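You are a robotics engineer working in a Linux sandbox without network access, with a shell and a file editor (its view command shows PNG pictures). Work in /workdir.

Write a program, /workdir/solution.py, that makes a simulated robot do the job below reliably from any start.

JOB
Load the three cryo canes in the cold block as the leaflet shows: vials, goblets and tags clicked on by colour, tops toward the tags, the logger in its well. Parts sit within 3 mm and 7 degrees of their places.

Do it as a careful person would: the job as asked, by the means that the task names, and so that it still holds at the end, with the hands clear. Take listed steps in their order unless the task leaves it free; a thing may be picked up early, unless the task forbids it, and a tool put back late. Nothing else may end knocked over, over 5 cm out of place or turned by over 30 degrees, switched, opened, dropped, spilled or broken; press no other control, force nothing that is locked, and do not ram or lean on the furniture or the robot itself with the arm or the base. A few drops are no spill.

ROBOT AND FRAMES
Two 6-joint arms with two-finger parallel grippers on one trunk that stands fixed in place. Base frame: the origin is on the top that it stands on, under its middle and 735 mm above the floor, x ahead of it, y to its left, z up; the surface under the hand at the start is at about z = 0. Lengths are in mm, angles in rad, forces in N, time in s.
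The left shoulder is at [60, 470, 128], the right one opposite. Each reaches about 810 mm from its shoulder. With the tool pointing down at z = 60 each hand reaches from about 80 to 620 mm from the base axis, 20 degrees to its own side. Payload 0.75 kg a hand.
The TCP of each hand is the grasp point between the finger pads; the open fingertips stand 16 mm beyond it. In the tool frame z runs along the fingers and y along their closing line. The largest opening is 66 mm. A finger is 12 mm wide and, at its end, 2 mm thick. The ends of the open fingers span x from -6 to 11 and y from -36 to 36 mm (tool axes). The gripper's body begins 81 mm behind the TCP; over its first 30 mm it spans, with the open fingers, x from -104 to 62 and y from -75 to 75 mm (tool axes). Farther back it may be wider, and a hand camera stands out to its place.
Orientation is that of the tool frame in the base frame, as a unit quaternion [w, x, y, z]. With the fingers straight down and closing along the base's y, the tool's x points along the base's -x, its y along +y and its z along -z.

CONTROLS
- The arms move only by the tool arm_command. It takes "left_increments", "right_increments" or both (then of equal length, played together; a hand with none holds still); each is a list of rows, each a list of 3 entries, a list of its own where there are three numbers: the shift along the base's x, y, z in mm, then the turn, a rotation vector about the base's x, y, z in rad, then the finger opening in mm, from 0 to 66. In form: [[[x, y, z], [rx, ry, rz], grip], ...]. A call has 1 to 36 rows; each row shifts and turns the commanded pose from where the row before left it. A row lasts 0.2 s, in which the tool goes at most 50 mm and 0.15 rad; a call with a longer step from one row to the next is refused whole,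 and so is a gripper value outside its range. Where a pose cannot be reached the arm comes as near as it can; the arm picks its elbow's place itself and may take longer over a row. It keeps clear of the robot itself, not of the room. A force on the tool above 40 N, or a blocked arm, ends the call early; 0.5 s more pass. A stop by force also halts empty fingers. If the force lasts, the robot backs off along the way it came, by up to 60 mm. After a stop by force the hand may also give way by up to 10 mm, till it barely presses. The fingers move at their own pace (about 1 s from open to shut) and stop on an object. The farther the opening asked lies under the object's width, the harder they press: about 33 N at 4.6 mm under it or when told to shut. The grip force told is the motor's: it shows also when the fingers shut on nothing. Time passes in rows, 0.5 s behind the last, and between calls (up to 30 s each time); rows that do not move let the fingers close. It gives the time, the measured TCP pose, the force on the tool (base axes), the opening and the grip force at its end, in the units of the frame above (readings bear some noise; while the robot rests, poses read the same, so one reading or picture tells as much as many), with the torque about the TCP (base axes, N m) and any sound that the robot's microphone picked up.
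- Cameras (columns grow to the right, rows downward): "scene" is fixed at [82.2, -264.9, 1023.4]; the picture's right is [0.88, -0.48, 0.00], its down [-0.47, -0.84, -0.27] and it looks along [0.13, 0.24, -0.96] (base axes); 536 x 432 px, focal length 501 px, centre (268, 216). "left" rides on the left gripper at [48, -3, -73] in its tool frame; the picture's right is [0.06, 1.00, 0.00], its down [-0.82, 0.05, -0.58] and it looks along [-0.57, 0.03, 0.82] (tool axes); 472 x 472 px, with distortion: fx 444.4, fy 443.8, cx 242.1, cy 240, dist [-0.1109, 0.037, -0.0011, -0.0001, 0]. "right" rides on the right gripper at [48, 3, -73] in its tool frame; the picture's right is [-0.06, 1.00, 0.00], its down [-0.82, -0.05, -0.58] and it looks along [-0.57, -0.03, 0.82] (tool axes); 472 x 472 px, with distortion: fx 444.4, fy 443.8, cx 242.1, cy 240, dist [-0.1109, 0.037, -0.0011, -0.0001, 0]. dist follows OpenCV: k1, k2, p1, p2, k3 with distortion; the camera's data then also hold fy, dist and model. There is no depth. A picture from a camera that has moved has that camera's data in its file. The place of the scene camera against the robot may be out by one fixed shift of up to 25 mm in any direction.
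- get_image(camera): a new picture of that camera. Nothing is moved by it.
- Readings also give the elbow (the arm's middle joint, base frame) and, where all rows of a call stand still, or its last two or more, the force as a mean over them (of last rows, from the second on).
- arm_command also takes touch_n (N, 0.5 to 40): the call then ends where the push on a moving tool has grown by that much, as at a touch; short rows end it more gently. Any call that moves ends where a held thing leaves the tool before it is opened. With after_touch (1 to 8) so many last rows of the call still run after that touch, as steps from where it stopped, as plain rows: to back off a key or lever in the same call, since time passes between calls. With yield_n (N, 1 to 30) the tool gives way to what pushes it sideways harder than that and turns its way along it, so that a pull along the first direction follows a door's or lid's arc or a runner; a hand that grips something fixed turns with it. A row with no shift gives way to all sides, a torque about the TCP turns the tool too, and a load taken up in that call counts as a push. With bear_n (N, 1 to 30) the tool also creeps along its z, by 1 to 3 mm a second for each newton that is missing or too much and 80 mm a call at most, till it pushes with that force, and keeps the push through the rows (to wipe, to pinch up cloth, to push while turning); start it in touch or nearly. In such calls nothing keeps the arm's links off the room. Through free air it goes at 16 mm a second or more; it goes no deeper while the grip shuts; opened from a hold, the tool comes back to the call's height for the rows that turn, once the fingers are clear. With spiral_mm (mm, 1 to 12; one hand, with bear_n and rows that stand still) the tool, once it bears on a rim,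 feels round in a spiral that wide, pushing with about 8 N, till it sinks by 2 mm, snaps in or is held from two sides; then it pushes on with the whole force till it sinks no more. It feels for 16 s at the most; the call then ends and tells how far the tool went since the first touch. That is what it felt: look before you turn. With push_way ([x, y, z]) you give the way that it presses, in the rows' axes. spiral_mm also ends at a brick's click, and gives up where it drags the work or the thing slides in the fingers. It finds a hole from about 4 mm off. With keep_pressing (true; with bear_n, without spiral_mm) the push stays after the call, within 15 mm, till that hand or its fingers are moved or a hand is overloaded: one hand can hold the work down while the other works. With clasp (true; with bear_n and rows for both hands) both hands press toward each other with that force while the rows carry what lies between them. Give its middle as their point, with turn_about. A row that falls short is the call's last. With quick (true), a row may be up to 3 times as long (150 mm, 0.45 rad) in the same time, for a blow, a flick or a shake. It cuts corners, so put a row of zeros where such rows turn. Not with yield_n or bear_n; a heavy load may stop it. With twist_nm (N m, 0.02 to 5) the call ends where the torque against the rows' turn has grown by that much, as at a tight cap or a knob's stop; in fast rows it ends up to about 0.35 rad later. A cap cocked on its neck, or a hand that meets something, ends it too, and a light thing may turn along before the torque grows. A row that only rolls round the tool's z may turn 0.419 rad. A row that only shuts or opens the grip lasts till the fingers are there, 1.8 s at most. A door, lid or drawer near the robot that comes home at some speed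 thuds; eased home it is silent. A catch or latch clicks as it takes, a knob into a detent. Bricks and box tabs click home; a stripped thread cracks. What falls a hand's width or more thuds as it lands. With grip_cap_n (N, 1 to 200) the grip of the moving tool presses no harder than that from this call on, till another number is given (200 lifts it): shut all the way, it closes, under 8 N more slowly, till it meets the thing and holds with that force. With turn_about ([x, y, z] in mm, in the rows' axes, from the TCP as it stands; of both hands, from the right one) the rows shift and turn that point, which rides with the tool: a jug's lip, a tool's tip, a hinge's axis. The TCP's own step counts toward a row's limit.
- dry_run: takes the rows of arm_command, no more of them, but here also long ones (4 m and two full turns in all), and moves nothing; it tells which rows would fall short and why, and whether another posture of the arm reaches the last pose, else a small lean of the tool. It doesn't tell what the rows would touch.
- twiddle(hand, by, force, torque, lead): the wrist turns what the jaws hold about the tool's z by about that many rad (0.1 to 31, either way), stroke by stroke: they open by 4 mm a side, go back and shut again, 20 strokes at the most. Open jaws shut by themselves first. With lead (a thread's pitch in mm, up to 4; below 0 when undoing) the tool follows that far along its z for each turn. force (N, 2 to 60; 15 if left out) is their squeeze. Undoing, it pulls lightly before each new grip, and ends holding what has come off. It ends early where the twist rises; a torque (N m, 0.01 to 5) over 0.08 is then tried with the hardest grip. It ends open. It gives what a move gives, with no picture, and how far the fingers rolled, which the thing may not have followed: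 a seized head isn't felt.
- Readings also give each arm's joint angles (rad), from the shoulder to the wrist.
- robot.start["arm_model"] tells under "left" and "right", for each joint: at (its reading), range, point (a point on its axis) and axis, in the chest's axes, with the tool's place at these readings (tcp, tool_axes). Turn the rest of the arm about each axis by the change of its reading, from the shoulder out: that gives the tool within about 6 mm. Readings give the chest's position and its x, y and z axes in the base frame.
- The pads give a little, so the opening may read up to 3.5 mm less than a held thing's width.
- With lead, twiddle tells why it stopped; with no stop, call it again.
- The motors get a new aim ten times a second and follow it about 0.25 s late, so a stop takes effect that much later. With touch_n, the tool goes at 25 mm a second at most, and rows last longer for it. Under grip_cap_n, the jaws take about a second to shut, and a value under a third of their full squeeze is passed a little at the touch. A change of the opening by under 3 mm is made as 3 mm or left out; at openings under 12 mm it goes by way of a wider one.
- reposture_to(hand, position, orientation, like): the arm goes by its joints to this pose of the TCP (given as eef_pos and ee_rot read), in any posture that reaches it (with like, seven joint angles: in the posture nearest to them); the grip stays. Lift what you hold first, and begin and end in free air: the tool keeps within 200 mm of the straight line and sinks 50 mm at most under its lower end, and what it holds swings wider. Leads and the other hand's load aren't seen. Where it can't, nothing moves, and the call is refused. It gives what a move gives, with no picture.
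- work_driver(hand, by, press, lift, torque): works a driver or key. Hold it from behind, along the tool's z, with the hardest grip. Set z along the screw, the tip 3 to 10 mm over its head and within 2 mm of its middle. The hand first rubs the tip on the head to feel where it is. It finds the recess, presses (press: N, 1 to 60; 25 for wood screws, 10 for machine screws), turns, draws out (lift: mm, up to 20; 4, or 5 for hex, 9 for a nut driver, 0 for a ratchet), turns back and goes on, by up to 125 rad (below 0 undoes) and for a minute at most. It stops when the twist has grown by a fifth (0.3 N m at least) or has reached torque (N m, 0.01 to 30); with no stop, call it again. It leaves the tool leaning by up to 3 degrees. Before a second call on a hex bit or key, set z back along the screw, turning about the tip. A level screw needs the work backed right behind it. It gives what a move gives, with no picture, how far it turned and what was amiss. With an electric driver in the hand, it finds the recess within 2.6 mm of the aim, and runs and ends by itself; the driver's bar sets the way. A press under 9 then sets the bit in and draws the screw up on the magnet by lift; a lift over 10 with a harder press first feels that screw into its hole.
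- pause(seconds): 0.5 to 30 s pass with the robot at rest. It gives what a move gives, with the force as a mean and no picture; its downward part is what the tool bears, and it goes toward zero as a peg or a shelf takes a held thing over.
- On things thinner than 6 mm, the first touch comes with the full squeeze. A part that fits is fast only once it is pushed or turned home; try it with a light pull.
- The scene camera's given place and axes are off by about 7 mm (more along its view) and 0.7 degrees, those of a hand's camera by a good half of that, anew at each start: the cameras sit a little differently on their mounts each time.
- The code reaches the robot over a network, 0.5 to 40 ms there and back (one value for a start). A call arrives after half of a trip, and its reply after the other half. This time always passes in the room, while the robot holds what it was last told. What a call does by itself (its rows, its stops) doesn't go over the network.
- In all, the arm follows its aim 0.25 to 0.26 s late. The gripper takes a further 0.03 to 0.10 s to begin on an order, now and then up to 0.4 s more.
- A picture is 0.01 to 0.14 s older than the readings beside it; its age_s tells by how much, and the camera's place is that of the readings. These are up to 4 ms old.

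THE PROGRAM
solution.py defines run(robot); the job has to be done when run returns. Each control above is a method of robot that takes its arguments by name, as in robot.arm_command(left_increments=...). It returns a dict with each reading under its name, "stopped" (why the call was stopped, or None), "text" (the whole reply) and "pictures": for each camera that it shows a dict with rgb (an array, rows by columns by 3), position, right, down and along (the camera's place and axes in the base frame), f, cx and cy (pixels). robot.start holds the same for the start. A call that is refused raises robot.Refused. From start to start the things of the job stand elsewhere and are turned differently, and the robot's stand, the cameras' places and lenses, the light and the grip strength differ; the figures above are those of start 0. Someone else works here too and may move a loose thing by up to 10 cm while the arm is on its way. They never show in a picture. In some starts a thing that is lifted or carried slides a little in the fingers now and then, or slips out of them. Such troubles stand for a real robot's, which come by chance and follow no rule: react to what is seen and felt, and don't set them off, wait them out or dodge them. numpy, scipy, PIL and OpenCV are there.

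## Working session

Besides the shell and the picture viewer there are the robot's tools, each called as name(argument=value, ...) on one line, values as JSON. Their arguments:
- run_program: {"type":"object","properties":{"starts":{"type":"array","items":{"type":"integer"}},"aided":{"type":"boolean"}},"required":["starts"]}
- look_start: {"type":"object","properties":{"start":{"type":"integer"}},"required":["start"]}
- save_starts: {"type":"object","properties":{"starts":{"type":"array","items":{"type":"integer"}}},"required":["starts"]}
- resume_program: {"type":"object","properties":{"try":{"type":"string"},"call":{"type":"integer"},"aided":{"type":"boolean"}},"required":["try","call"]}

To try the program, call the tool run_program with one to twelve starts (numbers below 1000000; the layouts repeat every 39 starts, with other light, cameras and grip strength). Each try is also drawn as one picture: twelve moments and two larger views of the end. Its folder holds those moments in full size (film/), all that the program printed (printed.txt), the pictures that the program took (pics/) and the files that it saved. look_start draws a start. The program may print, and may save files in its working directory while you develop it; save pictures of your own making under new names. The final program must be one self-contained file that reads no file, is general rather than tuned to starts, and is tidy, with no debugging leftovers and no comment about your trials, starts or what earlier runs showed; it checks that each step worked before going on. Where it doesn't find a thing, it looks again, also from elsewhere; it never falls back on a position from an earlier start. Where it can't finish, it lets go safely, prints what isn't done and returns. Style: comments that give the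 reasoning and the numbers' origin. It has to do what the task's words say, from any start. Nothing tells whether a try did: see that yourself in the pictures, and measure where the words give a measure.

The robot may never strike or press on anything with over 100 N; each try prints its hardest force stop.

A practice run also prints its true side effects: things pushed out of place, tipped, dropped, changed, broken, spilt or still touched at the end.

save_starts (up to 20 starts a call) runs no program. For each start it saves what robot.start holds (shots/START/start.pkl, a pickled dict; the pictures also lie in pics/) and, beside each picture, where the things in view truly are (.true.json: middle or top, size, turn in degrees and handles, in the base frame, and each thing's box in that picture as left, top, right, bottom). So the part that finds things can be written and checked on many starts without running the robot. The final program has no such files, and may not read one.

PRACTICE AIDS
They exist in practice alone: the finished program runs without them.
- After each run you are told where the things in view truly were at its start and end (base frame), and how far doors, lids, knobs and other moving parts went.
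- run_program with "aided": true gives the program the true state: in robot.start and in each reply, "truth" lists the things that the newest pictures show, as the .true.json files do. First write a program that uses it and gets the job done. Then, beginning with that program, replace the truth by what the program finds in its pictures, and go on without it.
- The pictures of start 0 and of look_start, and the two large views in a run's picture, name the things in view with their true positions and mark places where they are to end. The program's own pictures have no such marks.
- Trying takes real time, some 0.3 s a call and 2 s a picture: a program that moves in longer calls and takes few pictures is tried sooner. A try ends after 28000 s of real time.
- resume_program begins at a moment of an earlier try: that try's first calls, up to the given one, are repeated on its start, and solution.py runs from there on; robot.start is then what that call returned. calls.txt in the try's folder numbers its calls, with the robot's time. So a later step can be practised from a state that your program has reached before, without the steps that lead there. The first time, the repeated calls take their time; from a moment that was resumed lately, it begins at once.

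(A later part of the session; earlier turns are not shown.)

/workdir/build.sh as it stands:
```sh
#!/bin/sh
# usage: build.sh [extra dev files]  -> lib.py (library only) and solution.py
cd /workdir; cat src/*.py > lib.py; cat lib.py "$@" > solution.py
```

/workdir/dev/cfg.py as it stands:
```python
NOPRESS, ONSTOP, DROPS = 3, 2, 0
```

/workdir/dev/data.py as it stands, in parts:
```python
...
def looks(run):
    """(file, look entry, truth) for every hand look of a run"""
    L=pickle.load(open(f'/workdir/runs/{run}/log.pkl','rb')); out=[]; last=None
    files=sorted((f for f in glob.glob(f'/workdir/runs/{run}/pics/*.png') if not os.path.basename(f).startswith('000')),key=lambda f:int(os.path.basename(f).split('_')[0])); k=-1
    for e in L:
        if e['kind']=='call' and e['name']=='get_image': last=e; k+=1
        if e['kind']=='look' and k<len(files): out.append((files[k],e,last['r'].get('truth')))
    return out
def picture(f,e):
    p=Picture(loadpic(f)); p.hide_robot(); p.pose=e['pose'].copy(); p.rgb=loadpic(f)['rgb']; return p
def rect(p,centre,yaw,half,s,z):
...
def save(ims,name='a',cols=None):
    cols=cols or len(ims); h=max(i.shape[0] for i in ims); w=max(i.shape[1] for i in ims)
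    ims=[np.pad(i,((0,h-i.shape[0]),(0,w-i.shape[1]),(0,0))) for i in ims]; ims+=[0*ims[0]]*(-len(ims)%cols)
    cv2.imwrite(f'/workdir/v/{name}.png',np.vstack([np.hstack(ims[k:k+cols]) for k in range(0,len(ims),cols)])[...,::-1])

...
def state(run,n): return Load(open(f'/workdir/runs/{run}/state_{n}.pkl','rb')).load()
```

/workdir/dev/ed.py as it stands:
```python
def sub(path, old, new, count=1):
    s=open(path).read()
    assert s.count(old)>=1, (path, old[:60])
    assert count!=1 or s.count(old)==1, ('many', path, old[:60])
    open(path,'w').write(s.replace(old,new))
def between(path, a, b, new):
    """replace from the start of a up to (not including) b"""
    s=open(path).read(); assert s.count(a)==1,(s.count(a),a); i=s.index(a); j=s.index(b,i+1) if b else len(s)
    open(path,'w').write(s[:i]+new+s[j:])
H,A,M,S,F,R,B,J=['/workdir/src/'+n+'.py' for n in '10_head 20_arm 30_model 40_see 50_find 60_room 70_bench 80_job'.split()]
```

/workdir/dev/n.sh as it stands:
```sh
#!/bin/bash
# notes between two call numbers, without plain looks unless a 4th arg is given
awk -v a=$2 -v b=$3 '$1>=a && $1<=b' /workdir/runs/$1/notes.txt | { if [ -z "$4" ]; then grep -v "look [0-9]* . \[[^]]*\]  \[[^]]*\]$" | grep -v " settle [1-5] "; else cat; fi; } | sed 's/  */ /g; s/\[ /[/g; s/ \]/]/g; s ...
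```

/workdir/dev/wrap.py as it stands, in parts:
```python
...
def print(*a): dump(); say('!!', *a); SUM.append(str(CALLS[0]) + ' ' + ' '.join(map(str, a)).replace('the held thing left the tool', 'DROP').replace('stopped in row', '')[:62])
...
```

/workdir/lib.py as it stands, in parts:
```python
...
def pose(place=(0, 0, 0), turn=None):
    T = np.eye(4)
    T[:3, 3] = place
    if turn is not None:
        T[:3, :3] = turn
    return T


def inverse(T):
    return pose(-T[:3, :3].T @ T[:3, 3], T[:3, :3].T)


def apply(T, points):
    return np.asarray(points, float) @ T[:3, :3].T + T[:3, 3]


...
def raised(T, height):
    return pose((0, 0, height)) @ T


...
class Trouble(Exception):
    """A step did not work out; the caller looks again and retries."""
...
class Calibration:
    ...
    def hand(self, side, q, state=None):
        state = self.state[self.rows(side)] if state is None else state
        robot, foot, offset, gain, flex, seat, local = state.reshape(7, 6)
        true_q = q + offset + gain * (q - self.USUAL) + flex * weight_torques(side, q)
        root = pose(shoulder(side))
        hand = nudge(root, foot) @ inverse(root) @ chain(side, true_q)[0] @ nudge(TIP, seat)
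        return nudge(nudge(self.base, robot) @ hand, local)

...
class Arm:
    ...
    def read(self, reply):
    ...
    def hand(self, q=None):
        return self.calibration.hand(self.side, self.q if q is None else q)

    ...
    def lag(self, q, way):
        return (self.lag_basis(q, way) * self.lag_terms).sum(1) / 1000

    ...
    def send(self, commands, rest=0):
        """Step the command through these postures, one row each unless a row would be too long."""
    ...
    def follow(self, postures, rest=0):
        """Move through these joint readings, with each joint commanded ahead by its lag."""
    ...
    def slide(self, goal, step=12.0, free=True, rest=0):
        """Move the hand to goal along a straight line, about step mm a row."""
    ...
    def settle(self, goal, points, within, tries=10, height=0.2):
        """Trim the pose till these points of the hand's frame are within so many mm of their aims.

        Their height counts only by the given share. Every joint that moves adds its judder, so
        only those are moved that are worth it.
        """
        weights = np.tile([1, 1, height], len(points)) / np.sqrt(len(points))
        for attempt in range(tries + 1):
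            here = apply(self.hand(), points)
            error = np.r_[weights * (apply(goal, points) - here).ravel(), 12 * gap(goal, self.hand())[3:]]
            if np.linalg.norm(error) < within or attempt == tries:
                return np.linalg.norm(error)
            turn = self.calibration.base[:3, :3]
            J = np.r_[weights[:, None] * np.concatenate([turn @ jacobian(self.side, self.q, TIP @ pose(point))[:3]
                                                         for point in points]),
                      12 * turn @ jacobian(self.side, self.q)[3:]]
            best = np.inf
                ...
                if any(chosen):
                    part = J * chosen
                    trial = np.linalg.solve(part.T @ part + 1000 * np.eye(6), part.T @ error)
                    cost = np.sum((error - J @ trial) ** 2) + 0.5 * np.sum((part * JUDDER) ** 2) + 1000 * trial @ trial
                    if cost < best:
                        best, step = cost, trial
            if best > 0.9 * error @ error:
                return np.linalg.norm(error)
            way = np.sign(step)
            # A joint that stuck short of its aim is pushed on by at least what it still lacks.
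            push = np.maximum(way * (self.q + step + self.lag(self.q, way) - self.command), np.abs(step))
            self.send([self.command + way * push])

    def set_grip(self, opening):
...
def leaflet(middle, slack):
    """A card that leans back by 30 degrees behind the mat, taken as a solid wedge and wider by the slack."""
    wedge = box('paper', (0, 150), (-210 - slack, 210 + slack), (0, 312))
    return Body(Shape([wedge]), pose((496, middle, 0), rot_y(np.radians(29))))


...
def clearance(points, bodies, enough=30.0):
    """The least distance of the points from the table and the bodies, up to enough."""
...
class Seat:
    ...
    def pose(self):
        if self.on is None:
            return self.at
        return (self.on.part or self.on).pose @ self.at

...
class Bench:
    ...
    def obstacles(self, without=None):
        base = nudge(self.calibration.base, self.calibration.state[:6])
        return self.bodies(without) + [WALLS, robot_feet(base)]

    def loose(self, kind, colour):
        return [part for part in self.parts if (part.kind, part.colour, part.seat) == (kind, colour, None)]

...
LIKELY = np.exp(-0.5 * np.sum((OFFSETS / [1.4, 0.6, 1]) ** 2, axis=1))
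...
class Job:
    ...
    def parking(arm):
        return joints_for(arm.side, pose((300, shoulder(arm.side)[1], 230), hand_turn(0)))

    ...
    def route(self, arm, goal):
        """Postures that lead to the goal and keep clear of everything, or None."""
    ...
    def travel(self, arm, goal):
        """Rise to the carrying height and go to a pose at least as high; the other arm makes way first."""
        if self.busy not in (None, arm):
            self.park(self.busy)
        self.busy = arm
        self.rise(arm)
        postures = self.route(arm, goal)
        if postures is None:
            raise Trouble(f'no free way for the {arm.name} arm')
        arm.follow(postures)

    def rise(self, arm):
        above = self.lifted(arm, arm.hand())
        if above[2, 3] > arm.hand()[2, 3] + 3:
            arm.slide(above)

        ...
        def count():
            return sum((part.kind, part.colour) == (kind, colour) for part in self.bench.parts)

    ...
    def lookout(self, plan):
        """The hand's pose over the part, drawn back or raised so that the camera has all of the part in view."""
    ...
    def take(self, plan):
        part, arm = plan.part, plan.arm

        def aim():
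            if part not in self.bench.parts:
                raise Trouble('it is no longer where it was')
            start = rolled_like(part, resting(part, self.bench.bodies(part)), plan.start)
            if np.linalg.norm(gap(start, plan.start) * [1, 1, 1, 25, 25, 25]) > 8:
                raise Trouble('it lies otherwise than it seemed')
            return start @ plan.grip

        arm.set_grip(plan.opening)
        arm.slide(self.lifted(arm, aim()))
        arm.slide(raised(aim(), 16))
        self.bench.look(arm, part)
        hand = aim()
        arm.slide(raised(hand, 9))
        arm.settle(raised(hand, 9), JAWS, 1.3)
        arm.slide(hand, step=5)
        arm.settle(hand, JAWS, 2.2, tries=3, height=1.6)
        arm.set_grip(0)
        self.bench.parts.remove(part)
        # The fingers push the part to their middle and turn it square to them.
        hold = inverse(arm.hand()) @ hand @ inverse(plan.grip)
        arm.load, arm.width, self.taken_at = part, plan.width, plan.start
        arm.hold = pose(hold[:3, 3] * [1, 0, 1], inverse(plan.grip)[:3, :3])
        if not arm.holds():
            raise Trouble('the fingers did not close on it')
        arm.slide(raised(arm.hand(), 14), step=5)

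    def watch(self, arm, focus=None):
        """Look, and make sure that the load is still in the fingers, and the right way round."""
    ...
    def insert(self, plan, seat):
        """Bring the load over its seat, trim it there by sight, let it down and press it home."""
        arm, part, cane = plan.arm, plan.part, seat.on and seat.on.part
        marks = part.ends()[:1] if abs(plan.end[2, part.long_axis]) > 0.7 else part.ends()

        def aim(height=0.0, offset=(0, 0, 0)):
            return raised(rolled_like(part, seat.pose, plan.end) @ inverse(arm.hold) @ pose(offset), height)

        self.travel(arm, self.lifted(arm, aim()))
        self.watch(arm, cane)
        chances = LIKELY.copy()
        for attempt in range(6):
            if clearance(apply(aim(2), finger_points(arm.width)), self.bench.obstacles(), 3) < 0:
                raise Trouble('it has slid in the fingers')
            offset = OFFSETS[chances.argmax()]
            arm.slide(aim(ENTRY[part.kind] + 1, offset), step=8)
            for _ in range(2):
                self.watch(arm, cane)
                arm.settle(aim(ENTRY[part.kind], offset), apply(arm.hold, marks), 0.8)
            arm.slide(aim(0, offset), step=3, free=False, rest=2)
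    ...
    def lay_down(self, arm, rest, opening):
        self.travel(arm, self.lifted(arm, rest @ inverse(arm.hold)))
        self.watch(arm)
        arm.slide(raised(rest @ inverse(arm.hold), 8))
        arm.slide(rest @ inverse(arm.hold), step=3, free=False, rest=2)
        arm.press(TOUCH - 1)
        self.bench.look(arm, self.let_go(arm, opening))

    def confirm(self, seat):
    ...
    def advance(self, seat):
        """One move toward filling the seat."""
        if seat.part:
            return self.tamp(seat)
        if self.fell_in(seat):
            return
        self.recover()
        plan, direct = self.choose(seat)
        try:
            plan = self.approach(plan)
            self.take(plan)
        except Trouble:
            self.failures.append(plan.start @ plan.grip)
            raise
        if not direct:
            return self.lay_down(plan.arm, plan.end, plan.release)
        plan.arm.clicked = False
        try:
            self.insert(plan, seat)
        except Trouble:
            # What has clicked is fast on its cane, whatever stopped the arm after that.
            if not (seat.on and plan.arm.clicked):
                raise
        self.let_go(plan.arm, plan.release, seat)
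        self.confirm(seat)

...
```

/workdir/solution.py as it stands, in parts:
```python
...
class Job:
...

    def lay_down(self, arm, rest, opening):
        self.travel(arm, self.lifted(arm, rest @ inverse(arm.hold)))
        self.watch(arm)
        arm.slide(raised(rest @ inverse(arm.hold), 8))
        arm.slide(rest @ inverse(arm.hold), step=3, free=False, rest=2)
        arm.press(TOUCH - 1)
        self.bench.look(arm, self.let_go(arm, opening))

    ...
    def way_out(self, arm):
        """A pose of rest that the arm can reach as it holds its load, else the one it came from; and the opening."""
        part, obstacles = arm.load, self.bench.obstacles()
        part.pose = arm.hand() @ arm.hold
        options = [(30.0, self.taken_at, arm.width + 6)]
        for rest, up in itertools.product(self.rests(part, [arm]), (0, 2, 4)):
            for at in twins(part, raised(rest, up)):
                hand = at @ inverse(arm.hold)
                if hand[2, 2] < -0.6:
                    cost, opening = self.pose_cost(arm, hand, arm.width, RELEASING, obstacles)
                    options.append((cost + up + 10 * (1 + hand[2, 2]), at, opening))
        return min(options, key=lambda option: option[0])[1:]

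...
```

run_program(starts=[29,30,31,32,33,35,37,38])

```text
start 29: the program ran to its end; ended at 806 s after 713 calls; force stops 0; side effects: none; picture: runs/022_start29/film.png
truly, at the start (base frame, mm): red cane middle [325.0, -225.0, 22.0], turned 180.0 degrees; blue cane middle [325.0, -265.0, 22.0], turned 180.0 degrees; green cane middle [325.0, -185.0, 22.0], turned 180.0 degrees; temperature logger middle [356.0, -131.0, 31.0], turned -103.0 degrees; red vial middle [177.0, 255.0, 14.0], turned -62.0 degrees; red vial middle [272.0, 315.0, 14.0], turned 90.0 degrees; red vial middle [314.0, 235.0, 14.0], turned -90.0 degrees; red vial middle [356.0, 315.0, 14.0], turned -90.0 degrees; red vial middle [456.0, 365.0, 14.0], turned 96.0 degrees; blue vial middle [200.0, 352.0, 14.0], turned 118.0 degrees; blue vial middle [272.0, 235.0, 14.0], turned -90.0 degrees; blue vial middle [318.0, 387.0, 14.0], turned -171.0 degrees; blue vial middle [356.0, 235.0, 14.0], turned 90.0 degrees; blue vial middle [452.0, 232.0, 14.0], turned -22.0 degrees; straw goblet middle [383.0, -355.0, 14.0], turned -180.0 degrees; red tag middle [347.0, 116.0, 15.0], turned 106.0 degrees
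truly, at the end (base frame, mm): red cane middle [205.0, 20.0, 36.0], turned -90.0 degrees; blue cane middle [241.0, 21.0, 36.0], turned -90.0 degrees; green cane middle [277.0, 20.0, 36.0], turned -90.0 degrees; temperature logger middle [308.0, -106.0, 53.0], turned -82.0 degrees; red vial middle [205.0, 118.0, 38.0], turned -90.0 degrees; red vial middle [205.0, 12.0, 38.0], turned -89.0 degrees; red vial middle [205.0, 65.0, 38.0], turned -90.0 degrees; red vial middle [205.0, -41.0, 38.0], turned -90.0 degrees; red vial middle [205.0, -94.0, 38.0], turned -90.0 degrees; blue vial middle [241.0, -93.0, 38.0], turned -90.0 degrees; blue vial middle [240.0, 119.0, 38.0], turned -90.0 degrees; blue vial middle [241.0, 13.0, 38.0], turned -90.0 degrees; blue vial middle [241.0, 66.0, 38.0], turned -90.0 degrees; blue vial middle [241.0, -40.0, 38.0], turned -90.0 degrees; straw goblet middle [277.0, -48.0, 38.0], turned -89.0 degrees; straw goblet middle [277.0, 80.0, 38.0], turned -90.0 degrees
real 1348 cpu 66 calls 713 []

start 30: the program ran to its end; ended at 804 s after 642 calls; force stops 0; side effects: none; picture: runs/022_start30/film.png
truly, at the start (base frame, mm): red cane middle [325.0, -225.0, 22.0], turned 180.0 degrees; blue cane middle [325.0, -265.0, 22.0], turned 180.0 degrees; green cane middle [325.0, -185.0, 22.0], turned 180.0 degrees; temperature logger middle [435.0, -131.0, 31.0], turned -127.0 degrees; red vial middle [230.0, 235.0, 14.0], turned -90.0 degrees; red vial middle [280.0, 364.0, 14.0], turned 105.0 degrees; red vial middle [314.0, 235.0, 14.0], turned -90.0 degrees; red vial middle [381.0, 368.0, 14.0], turned 21.0 degrees; red vial middle [434.0, 309.0, 14.0], turned -83.0 degrees; blue vial middle [186.0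, 332.0, 14.0], turned -6.0 degrees; blue vial middle [272.0, 235.0, 14.0], turned -90.0 degrees; blue vial middle [341.0, 306.0, 14.0], turned 58.0 degrees; blue vial middle [356.0, 235.0, 14.0], turned 90.0 degrees; blue vial middle [453.0, 246.0, 14.0], turned -121.0 degrees; straw goblet middle [222.0, -352.0, 14.0], turned -130.0 degrees; straw goblet middle [425.0, -347.0, 14.0], turned -21.0 degrees
truly, at the end (base frame, mm): red cane middle [204.0, 21.0, 36.0], turned -90.0 degrees; blue cane middle [240.0, 21.0, 36.0], turned -90.0 degrees; green cane middle [277.0, 21.0, 36.0], turned -90.0 degrees; temperature logger middle [307.0, -104.0, 53.0], turned -127.0 degrees; red vial middle [204.0, 119.0, 38.0], turned -90.0 degrees; red vial middle [204.0, 13.0, 38.0], turned -90.0 degrees; red vial middle [204.0, 66.0, 38.0], turned -90.0 degrees; red vial middle [204.0, -93.0, 38.0], turned -90.0 degrees; red vial middle [204.0, -40.0, 38.0], turned -90.0 degrees; blue vial middle [240.0, -40.0, 38.0], turned -90.0 degrees; blue vial middle [240.0, 119.0, 38.0], turned -90.0 degrees; blue vial middle [240.0, -93.0, 38.0], turned -90.0 degrees; blue vial middle [240.0, 66.0, 38.0], turned -90.0 degrees; blue vial middle [240.0, 13.0, 38.0], turned -90.0 degrees; straw goblet middle [277.0, -47.0, 38.0], turned -90.0 degrees; straw goblet middle [277.0, 81.0, 38.0], turned -90.0 degrees
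real 1370 cpu 65 calls 642 ['577 blue tag tamped True']

start 31: the program ran to its end; ended at 1027 s after 802 calls; force stops 0; side effects: none; picture: runs/022_start31/film.png
truly, at the start (base frame, mm): red cane middle [325.0, -225.0, 22.0], turned 180.0 degrees; blue cane middle [325.0, -265.0, 22.0], turned 180.0 degrees; green cane middle [325.0, -185.0, 22.0], turned 180.0 degrees; temperature logger middle [430.0, -10.0, 31.0], turned -156.0 degrees; red vial middle [230.0, 235.0, 14.0], turned -90.0 degrees; red vial middle [314.0, 235.0, 14.0], turned -90.0 degrees; red vial middle [376.0, 364.0, 14.0], turned -163.0 degrees; red vial middle [398.0, 315.0, 14.0], turned -90.0 degrees; blue vial middle [229.0, 376.0, 14.0], turned -105.0 degrees; blue vial middle [272.0, 235.0, 14.0], turned -90.0 degrees; blue vial middle [302.0, 373.0, 14.0], turned 78.0 degrees; blue vial middle [356.0, 235.0, 14.0], turned 90.0 degrees; blue vial middle [523.0, 298.0, 6.0], turned -87.0 degrees; straw goblet middle [257.0, -315.0, 14.0], turned 180.0 degrees; straw goblet middle [397.0, -315.0, 14.0], turned 180.0 degrees; red tag middle [394.0, 71.0, 15.0], turned -130.0 degrees
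truly, at the end (base frame, mm): red cane middle [206.0, 20.0, 36.0], turned -90.0 degrees; blue cane middle [242.0, 20.0, 36.0], turned -90.0 degrees; green cane middle [277.0, 20.0, 36.0], turned -90.0 degrees; temperature logger middle [308.0, -105.0, 53.0], turned -156.0 degrees; red vial middle [206.0, 118.0, 38.0], turned -90.0 degrees; red vial middle [206.0, 12.0, 38.0], turned -90.0 degrees; red vial middle [206.0, 65.0, 38.0], turned -90.0 degrees; red vial middle [206.0, -94.0, 38.0], turned -90.0 degrees; red vial middle [206.0, -41.0, 38.0], turned -90.0 degrees; blue vial middle [242.0, 12.0, 38.0], turned -91.0 degrees; blue vial middle [242.0, 118.0, 38.0], turned -90.0 degrees; blue vial middle [242.0, -41.0, 38.0], turned -90.0 degrees; blue vial middle [242.0, 65.0, 38.0], turned -90.0 degrees; blue vial middle [242.0, -94.0, 38.0], turned -90.0 degrees; straw goblet middle [277.0, -48.0, 38.0], turned -90.0 degrees; straw goblet middle [277.0, 80.0, 38.0], turned -90.0 degrees
real 1702 cpu 78 calls 802 ['78 green cane: the right arm  4 (right hand): DROP; the commanded', '334 red vial no. 5: it did not click', '522 blue vial no. 5: no free way for the left arm', '524 blue vial no. 5: no free way for the left arm', '704 red tag tamped True']

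start 32: the program ran to its end; ended at 849 s after 1009 calls; force stops 0; side effects: none; picture: runs/022_start32/film.png
truly, at the start (base frame, mm): red cane middle [325.0, -225.0, 22.0], turned 180.0 degrees; blue cane middle [325.0, -265.0, 22.0], turned 180.0 degrees; green cane middle [325.0, -185.0, 22.0], turned 180.0 degrees; temperature logger middle [433.0, -149.0, 31.0], turned -146.0 degrees; red vial middle [177.0, 215.0, 14.0], turned -51.0 degrees; red vial middle [272.0, 315.0, 14.0], turned 90.0 degrees; red vial middle [314.0, 235.0, 14.0], turned -90.0 degrees; red vial middle [356.0, 315.0, 14.0], turned -90.0 degrees; red vial middle [443.0, 353.0, 14.0], turned -33.0 degrees; blue vial middle [205.0, 305.0, 14.0], turned 82.0 degrees; blue vial middle [272.0, 235.0, 14.0], turned -90.0 degrees; blue vial middle [314.0, 315.0, 14.0], turned -90.0 degrees; blue vial middle [356.0, 235.0, 14.0], turned 90.0 degrees; blue vial middle [398.0, 235.0, 14.0], turned -90.0 degrees; straw goblet middle [257.0, -315.0, 14.0], turned 180.0 degrees; straw goblet middle [417.0, -340.0, 14.0], turned -12.0 degrees
truly, at the end (base frame, mm): red cane middle [205.0, 20.0, 36.0], turned -90.0 degrees; blue cane middle [241.0, 21.0, 36.0], turned -90.0 degrees; green cane middle [277.0, 19.0, 36.0], turned -90.0 degrees; temperature logger middle [307.0, -105.0, 53.0], turned -147.0 degrees; red vial middle [205.0, 118.0, 38.0], turned -90.0 degrees; red vial middle [205.0, 12.0, 38.0], turned -90.0 degrees; red vial middle [205.0, 65.0, 38.0], turned -90.0 degrees; red vial middle [205.0, -41.0, 38.0], turned -90.0 degrees; red vial middle [205.0, -94.0, 38.0], turned -90.0 degrees; blue vial middle [241.0, -93.0, 38.0], turned -90.0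 degrees; blue vial middle [241.0, 119.0, 38.0], turned -90.0 degrees; blue vial middle [241.0, -40.0, 38.0], turned -90.0 degrees; blue vial middle [241.0, 66.0, 38.0], turned -90.0 degrees; blue vial middle [241.0, 13.0, 38.0], turned -90.0 degrees; straw goblet middle [277.0, 79.0, 38.0], turned -90.0 degrees; straw goblet middle [277.0, -49.0, 38.0], turned -90.0 degrees
real 1487 cpu 77 calls 1009 ['590 blue vial no. 5: it is no longer where it was', '939 blue tag tamped True']

start 33: the program ran to its end; ended at 936 s after 1057 calls; force stops 1, the hardest at 40 N; side effects: none; picture: runs/022_start33/film.png
truly, at the start (base frame, mm): red cane middle [325.0, -325.0, 22.0], turned -180.0 degrees; blue cane middle [325.0, -365.0, 22.0], turned -180.0 degrees; green cane middle [325.0, -285.0, 22.0], turned -180.0 degrees; temperature logger middle [373.0, -229.0, 31.0], turned 62.0 degrees; red vial middle [230.0, 135.0, 14.0], turned -90.0 degrees; red vial middle [281.0, 266.0, 14.0], turned 168.0 degrees; red vial middle [314.0, 135.0, 14.0], turned -90.0 degrees; red vial middle [348.0, 298.0, 14.0], turned -140.0 degrees; red vial middle [514.0, 250.0, 6.0], turned 115.0 degrees; blue vial middle [232.0, 296.0, 14.0], turned -101.0 degrees; blue vial middle [272.0, 135.0, 14.0], turned -90.0 degrees; blue vial middle [314.0, 215.0, 14.0], turned -90.0 degrees; blue vial middle [383.0, 190.0, 14.0], turned -51.0 degrees; blue vial middle [436.0, 117.0, 14.0], turned -50.0 degrees; straw goblet middle [282.0, -463.0, 14.0], turned 87.0 degrees; straw goblet middle [419.0, -414.0, 14.0], turned 177.0 degrees
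truly, at the end (base frame, mm): red cane middle [205.0, -80.0, 36.0], turned -90.0 degrees; blue cane middle [241.0, -80.0, 36.0], turned -90.0 degrees; green cane middle [277.0, -81.0, 36.0], turned -90.0 degrees; temperature logger middle [308.0, -206.0, 53.0], turned 62.0 degrees; red vial middle [205.0, 18.0, 38.0], turned -90.0 degrees; red vial middle [205.0, -141.0, 38.0], turned -90.0 degrees; red vial middle [205.0, -35.0, 38.0], turned -90.0 degrees; red vial middle [205.0, -88.0, 38.0], turned -91.0 degrees; red vial middle [204.0, -194.0, 38.0], turned -90.0 degrees; blue vial middle [241.0, -141.0, 38.0], turned -90.0 degrees; blue vial middle [241.0, 18.0, 38.0], turned -90.0 degrees; blue vial middle [241.0, -35.0, 38.0], turned -90.0 degrees; blue vial middle [240.0, -194.0, 38.0], turned -89.0 degrees; blue vial middle [241.0, -88.0, 38.0], turned -90.0 degrees; straw goblet middle [277.0, -149.0, 38.0], turned -91.0 degrees; straw goblet middle [277.0, -21.0, 38.0], turned -90.0 degrees
real 1586 cpu 104 calls 1057 ['258 red vial no. 4 tamped True']

start 35: the program ran to its end; ended at 768 s after 737 calls; force stops 0; side effects: none; picture: runs/022_start35/film.png
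truly, at the start (base frame, mm): red cane middle [325.0, -225.0, 22.0], turned 180.0 degrees; blue cane middle [325.0, -265.0, 22.0], turned 180.0 degrees; green cane middle [325.0, -185.0, 22.0], turned 180.0 degrees; temperature logger middle [352.0, -111.0, 31.0], turned -56.0 degrees; red vial middle [180.0, 275.0, 14.0], turned 63.0 degrees; red vial middle [255.0, 389.0, 14.0], turned -115.0 degrees; red vial middle [314.0, 235.0, 14.0], turned -90.0 degrees; red vial middle [356.0, 315.0, 14.0], turned -90.0 degrees; red vial middle [425.0, 333.0, 14.0], turned 45.0 degrees; blue vial middle [208.0, 391.0, 14.0], turned 111.0 degrees; blue vial middle [272.0, 235.0, 14.0], turned -90.0 degrees; blue vial middle [309.0, 386.0, 14.0], turned 123.0 degrees; blue vial middle [356.0, 235.0, 14.0], turned 90.0 degrees; blue vial middle [398.0, 235.0, 14.0], turned -90.0 degrees; straw goblet middle [280.0, -405.0, 11.0], turned -119.0 degrees; straw goblet middle [397.0, -315.0, 14.0], turned 180.0 degrees
truly, at the end (base frame, mm): red cane middle [205.0, 20.0, 36.0], turned -90.0 degrees; blue cane middle [241.0, 21.0, 36.0], turned -90.0 degrees; green cane middle [277.0, 20.0, 36.0], turned -90.0 degrees; temperature logger middle [307.0, -106.0, 53.0], turned -57.0 degrees; red vial middle [205.0, 118.0, 38.0], turned -90.0 degrees; red vial middle [205.0, -41.0, 38.0], turned -90.0 degrees; red vial middle [205.0, 65.0, 38.0], turned -90.0 degrees; red vial middle [205.0, 12.0, 38.0], turned -90.0 degrees; red vial middle [205.0, -94.0, 38.0], turned -90.0 degrees; blue vial middle [241.0, -93.0, 38.0], turned -90.0 degrees; blue vial middle [241.0, 119.0, 38.0], turned -90.0 degrees; blue vial middle [241.0, -40.0, 38.0], turned -90.0 degrees; blue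 vial middle [241.0, 66.0, 38.0], turned -90.0 degrees; blue vial middle [241.0, 13.0, 38.0], turned -90.0 degrees; straw goblet middle [277.0, -48.0, 38.0], turned -90.0 degrees; straw goblet middle [277.0, 80.0, 38.0], turned -90.0 degrees
real 1298 cpu 62 calls 737 []

start 37: the program ran to its end; ended at 845 s after 651 calls; force stops 0; side effects: none; picture: runs/022_start37/film.png
truly, at the start (base frame, mm): red cane middle [325.0, -225.0, 22.0], turned 180.0 degrees; blue cane middle [325.0, -265.0, 22.0], turned 180.0 degrees; green cane middle [325.0, -185.0, 22.0], turned 180.0 degrees; temperature logger middle [369.0, -128.0, 31.0], turned -93.0 degrees; red vial middle [186.0, 277.0, 14.0], turned -102.0 degrees; red vial middle [245.0, 347.0, 14.0], turned -67.0 degrees; red vial middle [314.0, 235.0, 14.0], turned -90.0 degrees; red vial middle [352.0, 396.0, 14.0], turned 137.0 degrees; red vial middle [456.0, 334.0, 14.0], turned -14.0 degrees; blue vial middle [188.0, 362.0, 14.0], turned 55.0 degrees; blue vial middle [272.0, 235.0, 14.0], turned -90.0 degrees; blue vial middle [291.0, 329.0, 14.0], turned -101.0 degrees; blue vial middle [356.0, 235.0, 14.0], turned 90.0 degrees; blue vial middle [398.0, 235.0, 14.0], turned -90.0 degrees; straw goblet middle [257.0, -315.0, 14.0], turned 180.0 degrees; straw goblet middle [388.0, -357.0, 14.0], turned 25.0 degrees
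truly, at the end (base frame, mm): red cane middle [205.0, 19.0, 36.0], turned -90.0 degrees; blue cane middle [240.0, 20.0, 36.0], turned -90.0 degrees; green cane middle [277.0, 19.0, 36.0], turned -90.0 degrees; temperature logger middle [307.0, -106.0, 53.0], turned -73.0 degrees; red vial middle [205.0, 64.0, 38.0], turned -90.0 degrees; red vial middle [205.0, 11.0, 38.0], turned -90.0 degrees; red vial middle [205.0, 117.0, 38.0], turned -90.0 degrees; red vial middle [205.0, -95.0, 38.0], turned -90.0 degrees; red vial middle [205.0, -42.0, 38.0], turned -90.0 degrees; blue vial middle [240.0, -41.0, 38.0], turned -90.0 degrees; blue vial middle [240.0, 118.0, 38.0], turned -90.0 degrees; blue vial middle [240.0, -94.0, 38.0], turned -90.0 degrees; blue vial middle [240.0, 65.0, 38.0], turned -90.0 degrees; blue vial middle [240.0, 12.0, 38.0], turned -90.0 degrees; straw goblet middle [277.0, -49.0, 38.0], turned -90.0 degrees; straw goblet middle [277.0, 79.0, 38.0], turned -90.0 degrees
real 1400 cpu 86 calls 651 []

start 38: the program ran to its end; ended at 798 s after 935 calls; force stops 0; side effects: none; picture: runs/022_start38/film.png
truly, at the start (base frame, mm): red cane middle [325.0, -225.0, 22.0], turned 180.0 degrees; blue cane middle [325.0, -265.0, 22.0], turned 180.0 degrees; green cane middle [325.0, -185.0, 22.0], turned 180.0 degrees; temperature logger middle [372.0, -3.0, 31.0], turned -83.0 degrees; red vial middle [188.0, 217.0, 14.0], turned 91.0 degrees; red vial middle [284.0, 415.0, 6.0], turned 5.0 degrees; red vial middle [314.0, 235.0, 14.0], turned -90.0 degrees; red vial middle [374.0, 376.0, 14.0], turned -144.0 degrees; red vial middle [460.0, 304.0, 14.0], turned 35.0 degrees; blue vial middle [200.0, 366.0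, 14.0], turned 43.0 degrees; blue vial middle [272.0, 235.0, 14.0], turned -90.0 degrees; blue vial middle [314.0, 315.0, 14.0], turned -90.0 degrees; blue vial middle [356.0, 235.0, 14.0], turned 90.0 degrees; blue vial middle [461.0, 224.0, 14.0], turned 67.0 degrees; straw goblet middle [257.0, -315.0, 14.0], turned 180.0 degrees; straw goblet middle [397.0, -315.0, 14.0], turned 180.0 degrees
truly, at the end (base frame, mm): red cane middle [206.0, 20.0, 36.0], turned -90.0 degrees; blue cane middle [241.0, 20.0, 36.0], turned -90.0 degrees; green cane middle [277.0, 20.0, 36.0], turned -90.0 degrees; temperature logger middle [308.0, -105.0, 53.0], turned 179.0 degrees; red vial middle [206.0, 118.0, 38.0], turned -90.0 degrees; red vial middle [206.0, -94.0, 38.0], turned -90.0 degrees; red vial middle [206.0, 65.0, 38.0], turned -90.0 degrees; red vial middle [206.0, -41.0, 38.0], turned -90.0 degrees; red vial middle [206.0, 12.0, 38.0], turned -90.0 degrees; blue vial middle [241.0, -94.0, 38.0], turned -90.0 degrees; blue vial middle [240.0, 118.0, 38.0], turned -90.0 degrees; blue vial middle [241.0, 12.0, 38.0], turned -90.0 degrees; blue vial middle [240.0, 65.0, 38.0], turned -90.0 degrees; blue vial middle [241.0, -41.0, 38.0], turned -90.0 degrees; straw goblet middle [277.0, -48.0, 38.0], turned -90.0 degrees; straw goblet middle [277.0, 80.0, 38.0], turned -90.0 degrees
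real 1369 cpu 76 calls 935 []
```

```bash
cd /workdir; W=190 dev/n.sh 022_start31 290 372 | grep -v sighting; W=190 dev/n.sh 022_start31 505 560 all| grep -v sighting; cd dev; cat > tags.py <<'E'
from data import *
ims=[]
for r in sys.argv[1:]:
    LK=looks(r); f,e,t=[x for x in LK if x[1]['pose'][2,3]>200 and x[1]['name']=='left'][-1]; p=picture(f,e)
    im=rect(p,(241,135),0,(58,45),2.5,42); cv2.putText(im,r[4:],(4,215),0,.5,(0,0,0),2); ims.append(im)
    print(r,open(f'/workdir/runs/{r}/notes.txt').read().count('heard snap'),end='; ')
save(ims,cols=4)
E
OMP_NUM_THREADS=1 python tags.py 022_start{29,30,31,32,33,35,37,38}
```

```text
291 settle 10 4.0 [-1. 3.9 -6.]
292 look 56 l [205. -93. 40.] [0.2 -0.1 0.1] hold 0.83 [1.2 -0.1 -4.2] [82.4 -0.1 -7.6] 
302 settle 10 7.0 [-2.5 6.6 -9.9]
304 press 8.0 calls 1 F [-0.2 0.4 10.9] moved [-0.6 2.6 -1.] at [205.4 -95.2 39.1]
306 press 34.0 calls 2 F [5.9 -23.6 28.9] moved [-0.2 1.8 -3.5] at [205.2 -93.5 35.6]
320 press 8.0 calls 0 F [0.9 2.8 11.] moved [0. 0. 0.] at None
325 press 34.0 calls 5 F [1.3 3.7 37.5] moved [0.1 0. 0.1] at None
329 press 8.0 calls 0 F [1.2 2.2 10.7] moved [0. 0. 0.] at None
332 press 34.0 calls 3 F [1.1 0.8 34.1] moved [0.2 -0.1 0.] at None
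334 !! red vial no. 5: it did not click
336 == red vial no. 5 [205. -95.] right from [205. -95. 38.] cost 4.1 RELAY [120. -160. 6.] [2.8 0. 0.] 26 lean [0, 0] t 437 1.0
350 look 61 r [123. -158. 68.] [1.5 0.5 0.6] hold 0.85 [1. -0. -3.6] [-86.6 0.1 3.4] 
354 press 7.0 calls 2 F [0.6 3.5 8.5] moved [-0.2 -1.6 -1.3] at [119.8 -160.9 5.4]
359 == red vial no. 5 [205. -95.] right from [120. -162. 6.] cost 0.0 direct [2.8 0. 0.] 26 lean [0, 0] t 467 0.1
365 look 64 r [121. -163. 20.] UNLOCATED [-0.1 -0. 0.2]
372 look 65 r [204. -95. 66.] [-0.7 -0.8 1.3] hold 0.8 [-0. -0. -2.1] [-88.8 -0.1 1.2] 
507 look 89 l [246. -42. 73.] [0.3 -0.1 0.6] hold 0.88 [-0.6 -0. -1.] [89.6 -0.1 -0.4] 
509 look 90 l [245. -41. 50.] [0.2 0. -0.2] hold 0.87 [-0.5 -0. -1.1] [89.5 -0.1 -0.4] 
511 settle 2 0.5 [0.1 0.1 -2.4]
512 look 91 l [242. -41. 46.] [-0.1 0. -0.3] hold 0.89 [-0.6 -0. -1.] [89.6 -0.1 -0.4] 
514 press 8.0 calls 1 F [2.8 -8. 11.4] moved [0. -0.1 -0.1] at [242.2 -42.5 38.]
516 heard snap
516 press 34.0 calls 2 F [1.1 -3.2 24.3] clicked moved [-0. 0.1 -0.3] at [242.2 -42.4 37.7]
522 look 92 l [244. -44. 66.] [-0. 0.2 0.2]
522 == blue vial no. 5 [242. -95.] left from [524. 298. 6.] cost 2.1 direct [2.8 0. -0.4] 26 lean [8, 8] t 672 0.4
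522 !! blue vial no. 5: no free way for the left arm
524 == blue vial no. 5 [242. -95.] left from [524. 298. 6.] cost 5.6 direct [2.8 0. -0.4] 26 lean [8, 8] t 674 1.4
524 !! blue vial no. 5: no free way for the left arm
526 == blue vial no. 5 [242. -95.] left from [524. 298. 6.] cost 8.9 RELAY [380. 0. 14.] [2.8 0. 9.] 26 lean [0, 0] t 678 7.5
529 look 93 l [521. 305. 66.] [-0.6 0.1 0.]
533 look 94 l [522. 308. 19.] UNLOCATED [0. -0. -0.]
537 settle 3 1.1 [-0.7 0.8 -0.4]
541 settle 3 4.3 [3.9 -1.4 -0.8]
546 look 95 l [383. 6. 66.] [0.1 -0.4 -0.3] hold 0.88 [7.5 0. -2.9] [-89.8 -0.1 0.2] +logger[430. -10. 31.]
548 press 7.0 calls 0 F [-9.7 13.4 0.7] clicked moved [0. 0. 0.] at [381.6 -0.6 14.1]
553 look 96 l [385. 5. 64.] [0. 0.2 0.1]
553 == blue vial no. 5 [242. -95.] right from [381. 0. 14.] cost 1.2 direct [2.8 0. 0.4] 26 lean [7, 7] t 723 0.3
558 look 97 r [376. -27. 64.] [0.2 0.4 -0.4]
022_start29 15; 022_start30 15; 022_start31 15; 022_start32 15; 022_start33 15; 022_start35 15; 022_start37 15; 022_start38 15; 
```

View /workdir/v/a.png

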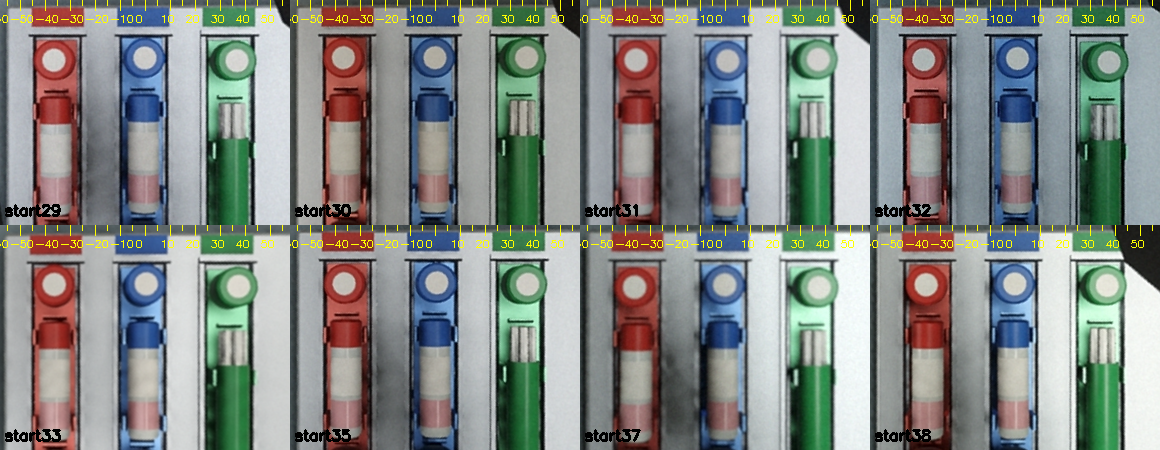

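```bash
cd /workdir; W=190 dev/n.sh 022_start31 262 292 all | grep -v sighting; cd dev; python - <<'E'
from data import *
np.set_printoptions(precision=1)
L=pickle.load(open('/workdir/runs/022_start31/log.pkl','rb'))
F={e['n']:e['r'] for e in L if e['kind']=='call'}
q0=None
for e in L:
    if e['kind']=='sent' and 280<=e['n']<=303:
        q0=e['q'] if q0 is None else q0
        print(e['n'],(1000*(e['command']-q0)).round(),(1000*(e['q']-q0)).round(),F[e['n']]['left_eef_pos'],F[e['n']]['left_contact_force'])
print(q0.round(2).tolist())
E
cd ..; cat runs/02[12]_*/notes.txt | grep " settle " | awk '$3>=8' | wc -l;  cat runs/02[12]_*/notes.txt | grep " settle " | awk '$3>=8 && $4>1.2' | sed 's/  */ /g'
```

```text
263 look 51 l [207. -48. 68.] [0. -0.1 -0.1]
263 == red vial no. 5 [206. -95.] left from [376. 365. 14.] cost 1.5 direct [-2.8 0. -0.4] 26 lean [8, 8] t 342 0.3
265 look 52 l [399. 375. 64.] [0.2 0.3 0.1]
269 look 53 l [373. 364. 27.] [-0.3 0.2 -0.]
273 settle 3 0.9 [0.5 -0.7 -1.3]
279 look 54 l [208. -98. 72.] [0.4 0.1 -0.1] hold 0.83 [1. -0. -3.8] [82.5 -0.1 -7.5] 
281 look 55 l [207. -98. 51.] [-0.1 -0.1 -0.] hold 0.85 [1.1 -0. -3.9] [82.4 -0.1 -7.6] 
291 settle 10 4.0 [-1. 3.9 -6.]
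292 look 56 l [205. -93. 40.] [0.2 -0.1 0.1] hold 0.83 [1.2 -0.1 -4.2] [82.4 -0.1 -7.6] 
280 [  1. -31.  45.   0. -37.   2.] [0. 0. 0. 0. 0. 0.] [211.3, -95.3, 67.5] [0.9, -4.8, 3.7]
282 [  1. -17.  52.  14. -37.   2.] [ 0. 10. 14.  7. -7.  0.] [209.3, -93.5, 57.6] [1.3, -2.8, 4.1]
283 [  1. -52.  52.  14. -37.   2.] [  1.  10.  19.  14. -11.   0.] [207.5, -93.8, 56.2] [5.2, -19.0, -0.7]
284 [  1. -62.  52.   3. -37.   2.] [ 0.  4. 20. 10. -7.  0.] [208.3, -92.9, 59.3] [2.0, -6.2, -4.3]
285 [  1. -65.   8.  -1. -37.   2.] [  0.   4. -28.   3.  -3.   0.] [212.3, -101.5, 74.4] [-1.1, -0.1, -5.4]
286 [ 1. -9. 28. 13.  5.  2.] [  1.  20. -17.  10.  32.   0.] [207.9, -92.0, 60.7] [0.4, -0.9, 2.6]
287 [  1. -37.  28.   3.  -6.   2.] [  1.  22. -15.   3.  32.   0.] [209.0, -91.1, 58.9] [2.8, -11.9, -1.1]
288 [  1. -37. -36.   3.  -6.   4.] [  1.  23. -60.   5.  24.   0.] [211.6, -101.6, 72.3] [0.5, -0.6, -3.9]
289 [  1.   7. -17.   3.  33.   4.] [  1.  41. -61.   3.  61.   2.] [209.5, -93.6, 61.8] [-1.3, 4.9, 1.9]
290 [  1.   7. -71.   3.  33.   4.] [   0.   50. -119.    5.   73.    2.] [211.8, -101.7, 74.7] [-5.9, 20.8, -3.0]
291 [  1.  36. -51.   3.  81.   4.] [   0.   75. -110.    5.  112.    0.] [208.8, -91.2, 56.7] [1.3, -1.2, 2.7]
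293 [  1.  12. -51.  15.  67.   4.] [   0.   75. -106.   16.  104.    0.] [206.9, -92.6, 55.6] [6.2, -19.4, 1.4]
294 [   1.    5. -124.    6.   67.    4.] [   0.   78. -188.   14.  113.    0.] [211.0, -105.5, 79.3] [-2.0, 7.3, -5.1]
295 [  1.  68. -96.  -1. 130.   6.] [   0.  108. -162.    3.  165.    2.] [208.4, -88.5, 53.1] [-0.6, 2.8, 2.6]
296 [   1.   45. -182.   15.  114.    6.] [   1.  109. -240.   12.  155.    3.] [210.8, -104.7, 76.4] [5.4, -17.2, 0.6]
297 [   1.   96. -157.    4.  171.    6.] [   1.  149. -243.    5.  215.    5.] [208.2, -90.8, 53.6] [0.1, -2.1, 2.7]
298 [   1.   79. -157.    4.  154.    6.] [   0.  149. -241.    7.  211.    5.] [208.3, -91.2, 53.1] [5.7, -17.9, 6.1]
299 [   1.   72. -266.    4.  154.    6.] [   1.  154. -347.    3.  211.    5.] [213.7, -108.0, 82.0] [-0.4, 4.5, -3.9]
300 [   1.  146. -232.   13.  240.    8.] [  -2.  182. -303.   10.  272.    3.] [208.1, -87.7, 52.8] [-0.6, 3.4, 5.1]
301 [   1.  117. -325.   21.  219.    9.] [  -1.  197. -422.   24.  278.    7.] [209.8, -104.7, 78.8] [1.0, -1.8, -1.4]
302 [   1.  189. -302.    9.  294.    9.] [  -2.  264. -465.   17.  363.   12.] [207.5, -89.8, 52.5] [2.3, -6.3, 8.1]
303 [  3. -61.  87.  -1. -86.  -6.] [  2.   3.  46.   5. -56. -10.] [209.8, -96.6, 52.5] [7.0, -24.1, 0.8]
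[1.3, 0.86, 0.75, 0.04, 1.44, -0.28]
16
258 settle 10 2.8 [ 0.9 -2.6 1.3]
539 settle 10 1.3 [-1. -0.6 -2.5]
247 settle 10 1.5 [ 0.1 1.5 -2.1]
291 settle 10 4.0 [-1. 3.9 -6. ]
302 settle 10 7.0 [-2.5 6.6 -9.9]
88 settle 10 2.7 [-0.6 -2.4 -5. ]
```

```bash
cd /workdir; PYTHONPATH=dev python - <<'E'
from ed import *
sub(A,'''        for attempt in range(tries + 1):
            here =''','''        trust, last = 1.0, np.zeros(len(weights) + 3)
        for attempt in range(tries + 1):
            here =''')
sub(A,'''            way = np.sign(step)
            # A joint that stuck short of its aim is pushed on by at least what it still lacks.
            push = np.maximum(way * (self.q + step + self.lag(self.q, way) - self.command), np.abs(step))
            self.send([self.command + way * push])
''','''            # Each joint has its dead band to cross too; an overshoot shows that these are narrower here.
            if error @ last < -0.6 * last @ last:
                trust /= 2
            way, last = np.sign(step), error
            slack = np.maximum(way * (self.q + self.lag(self.q, way) - self.command), 0)
            self.send([self.command + step + trust * way * slack])
''')
sub(J,'''        arm.load, arm.width, self.taken_at = part, plan.width, plan.start
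''','''        arm.load, arm.width, arm.clicked, self.taken_at = part, plan.width, False, plan.start
''')
sub(J,'''        plan.arm.clicked = False
        try:
            self.insert''','''        try:
            self.insert''')
sub(J,'''        self.watch(arm, cane)
        chances = LIKELY.copy()
''','''        self.watch(arm, cane)
        chances, arm.clicked = LIKELY.copy(), False
''')
sub(J,'''        self.watch(arm)
        arm.slide(raised(rest @ inverse(arm.hold), 8))
''','''        self.watch(arm)
        hull = apply(raised(rest @ inverse(arm.hold), 3), self.hull(arm, opening))
        if rest is not self.taken_at and clearance(hull, self.bench.obstacles()) < 0:
            raise Trouble('its place of rest is not free')
        arm.slide(raised(rest @ inverse(arm.hold), 8))
''')
sub(J,'''        postures = self.route(arm, goal)
        if postures is None:
''','''        postures = self.route(arm, goal)
        if postures is None:
            # From a place beside the mat, the way round the leaflet and the pole is free.
            detour = self.route(arm, arm.hand(self.parking(arm)))
            if detour:
                arm.follow(detour)
                postures = self.route(arm, goal)
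        if postures is None:
''')
E
./build.sh dev/wrap.py; cd dev; export OMP_NUM_THREADS=1; python - <<'E'
from data import *
job=state('022_start31',522); arm=job.arms[0]
for a in job.arms: a.allows=lambda p: True
seat=next(s for s in job.seats if not s.done); part=job.bench.loose('vial','blue')[0]
job.failures=[]
plan=job.plan(part,[seat.pose]); goal=job.lookout(plan); print(goal[:3,3],job.bench.leaflet.pose[:3,3], clearance(apply(goal,job.hull(arm)),job.bench.obstacles()))
print(job.route(arm,goal) is not None)
d=job.route(arm,arm.hand(job.parking(arm))); arm.q=d[-1]; print(job.route(arm,goal) is not None)
E
```

```text
[527.75 285.24  64.68] [496.  18.   0.] 10.610083267564542
False
True
```

```bash
cd /workdir; PYTHONPATH=dev python - <<'E'
from ed import *
sub(J,'''        hull = apply(raised(rest @ inverse(arm.hold), 3), self.hull(arm, opening))
        if rest is not self.taken_at and clearance(hull, self.bench.obstacles()) < 0:
''','''        if rest is not self.taken_at and not self.has_room(arm, rest, opening):
''')
sub(J,'''    def lay_down(self''','''    def has_room(self, arm, rest, opening):
        """Whether hand and load are clear of everything just above that pose of rest."""
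        hand = raised(rest @ inverse(arm.hold), 3)
        return clearance(apply(hand, self.hull(arm, opening)), self.bench.obstacles()) > 0

    def lay_down(self''')
sub(J,'''                    options.append((cost + up + 10 * (1 + hand[2, 2]), at, opening))
''','''                    if opening and self.has_room(arm, at, opening):
                        options.append((cost + up + 10 * (1 + hand[2, 2]), at, opening))
''')
E
echo "NOPRESS, ONSTOP, DROPS = 0,0,4" > dev/cfg.py; ./build.sh dev/wrap.py dev/cfg.py dev/inject.py; sed -i 's/SUM\[:8\]/SUM[:14]/' dev/wrap.py solution.py; python -c "import lib"
```

```text
(no output)
```

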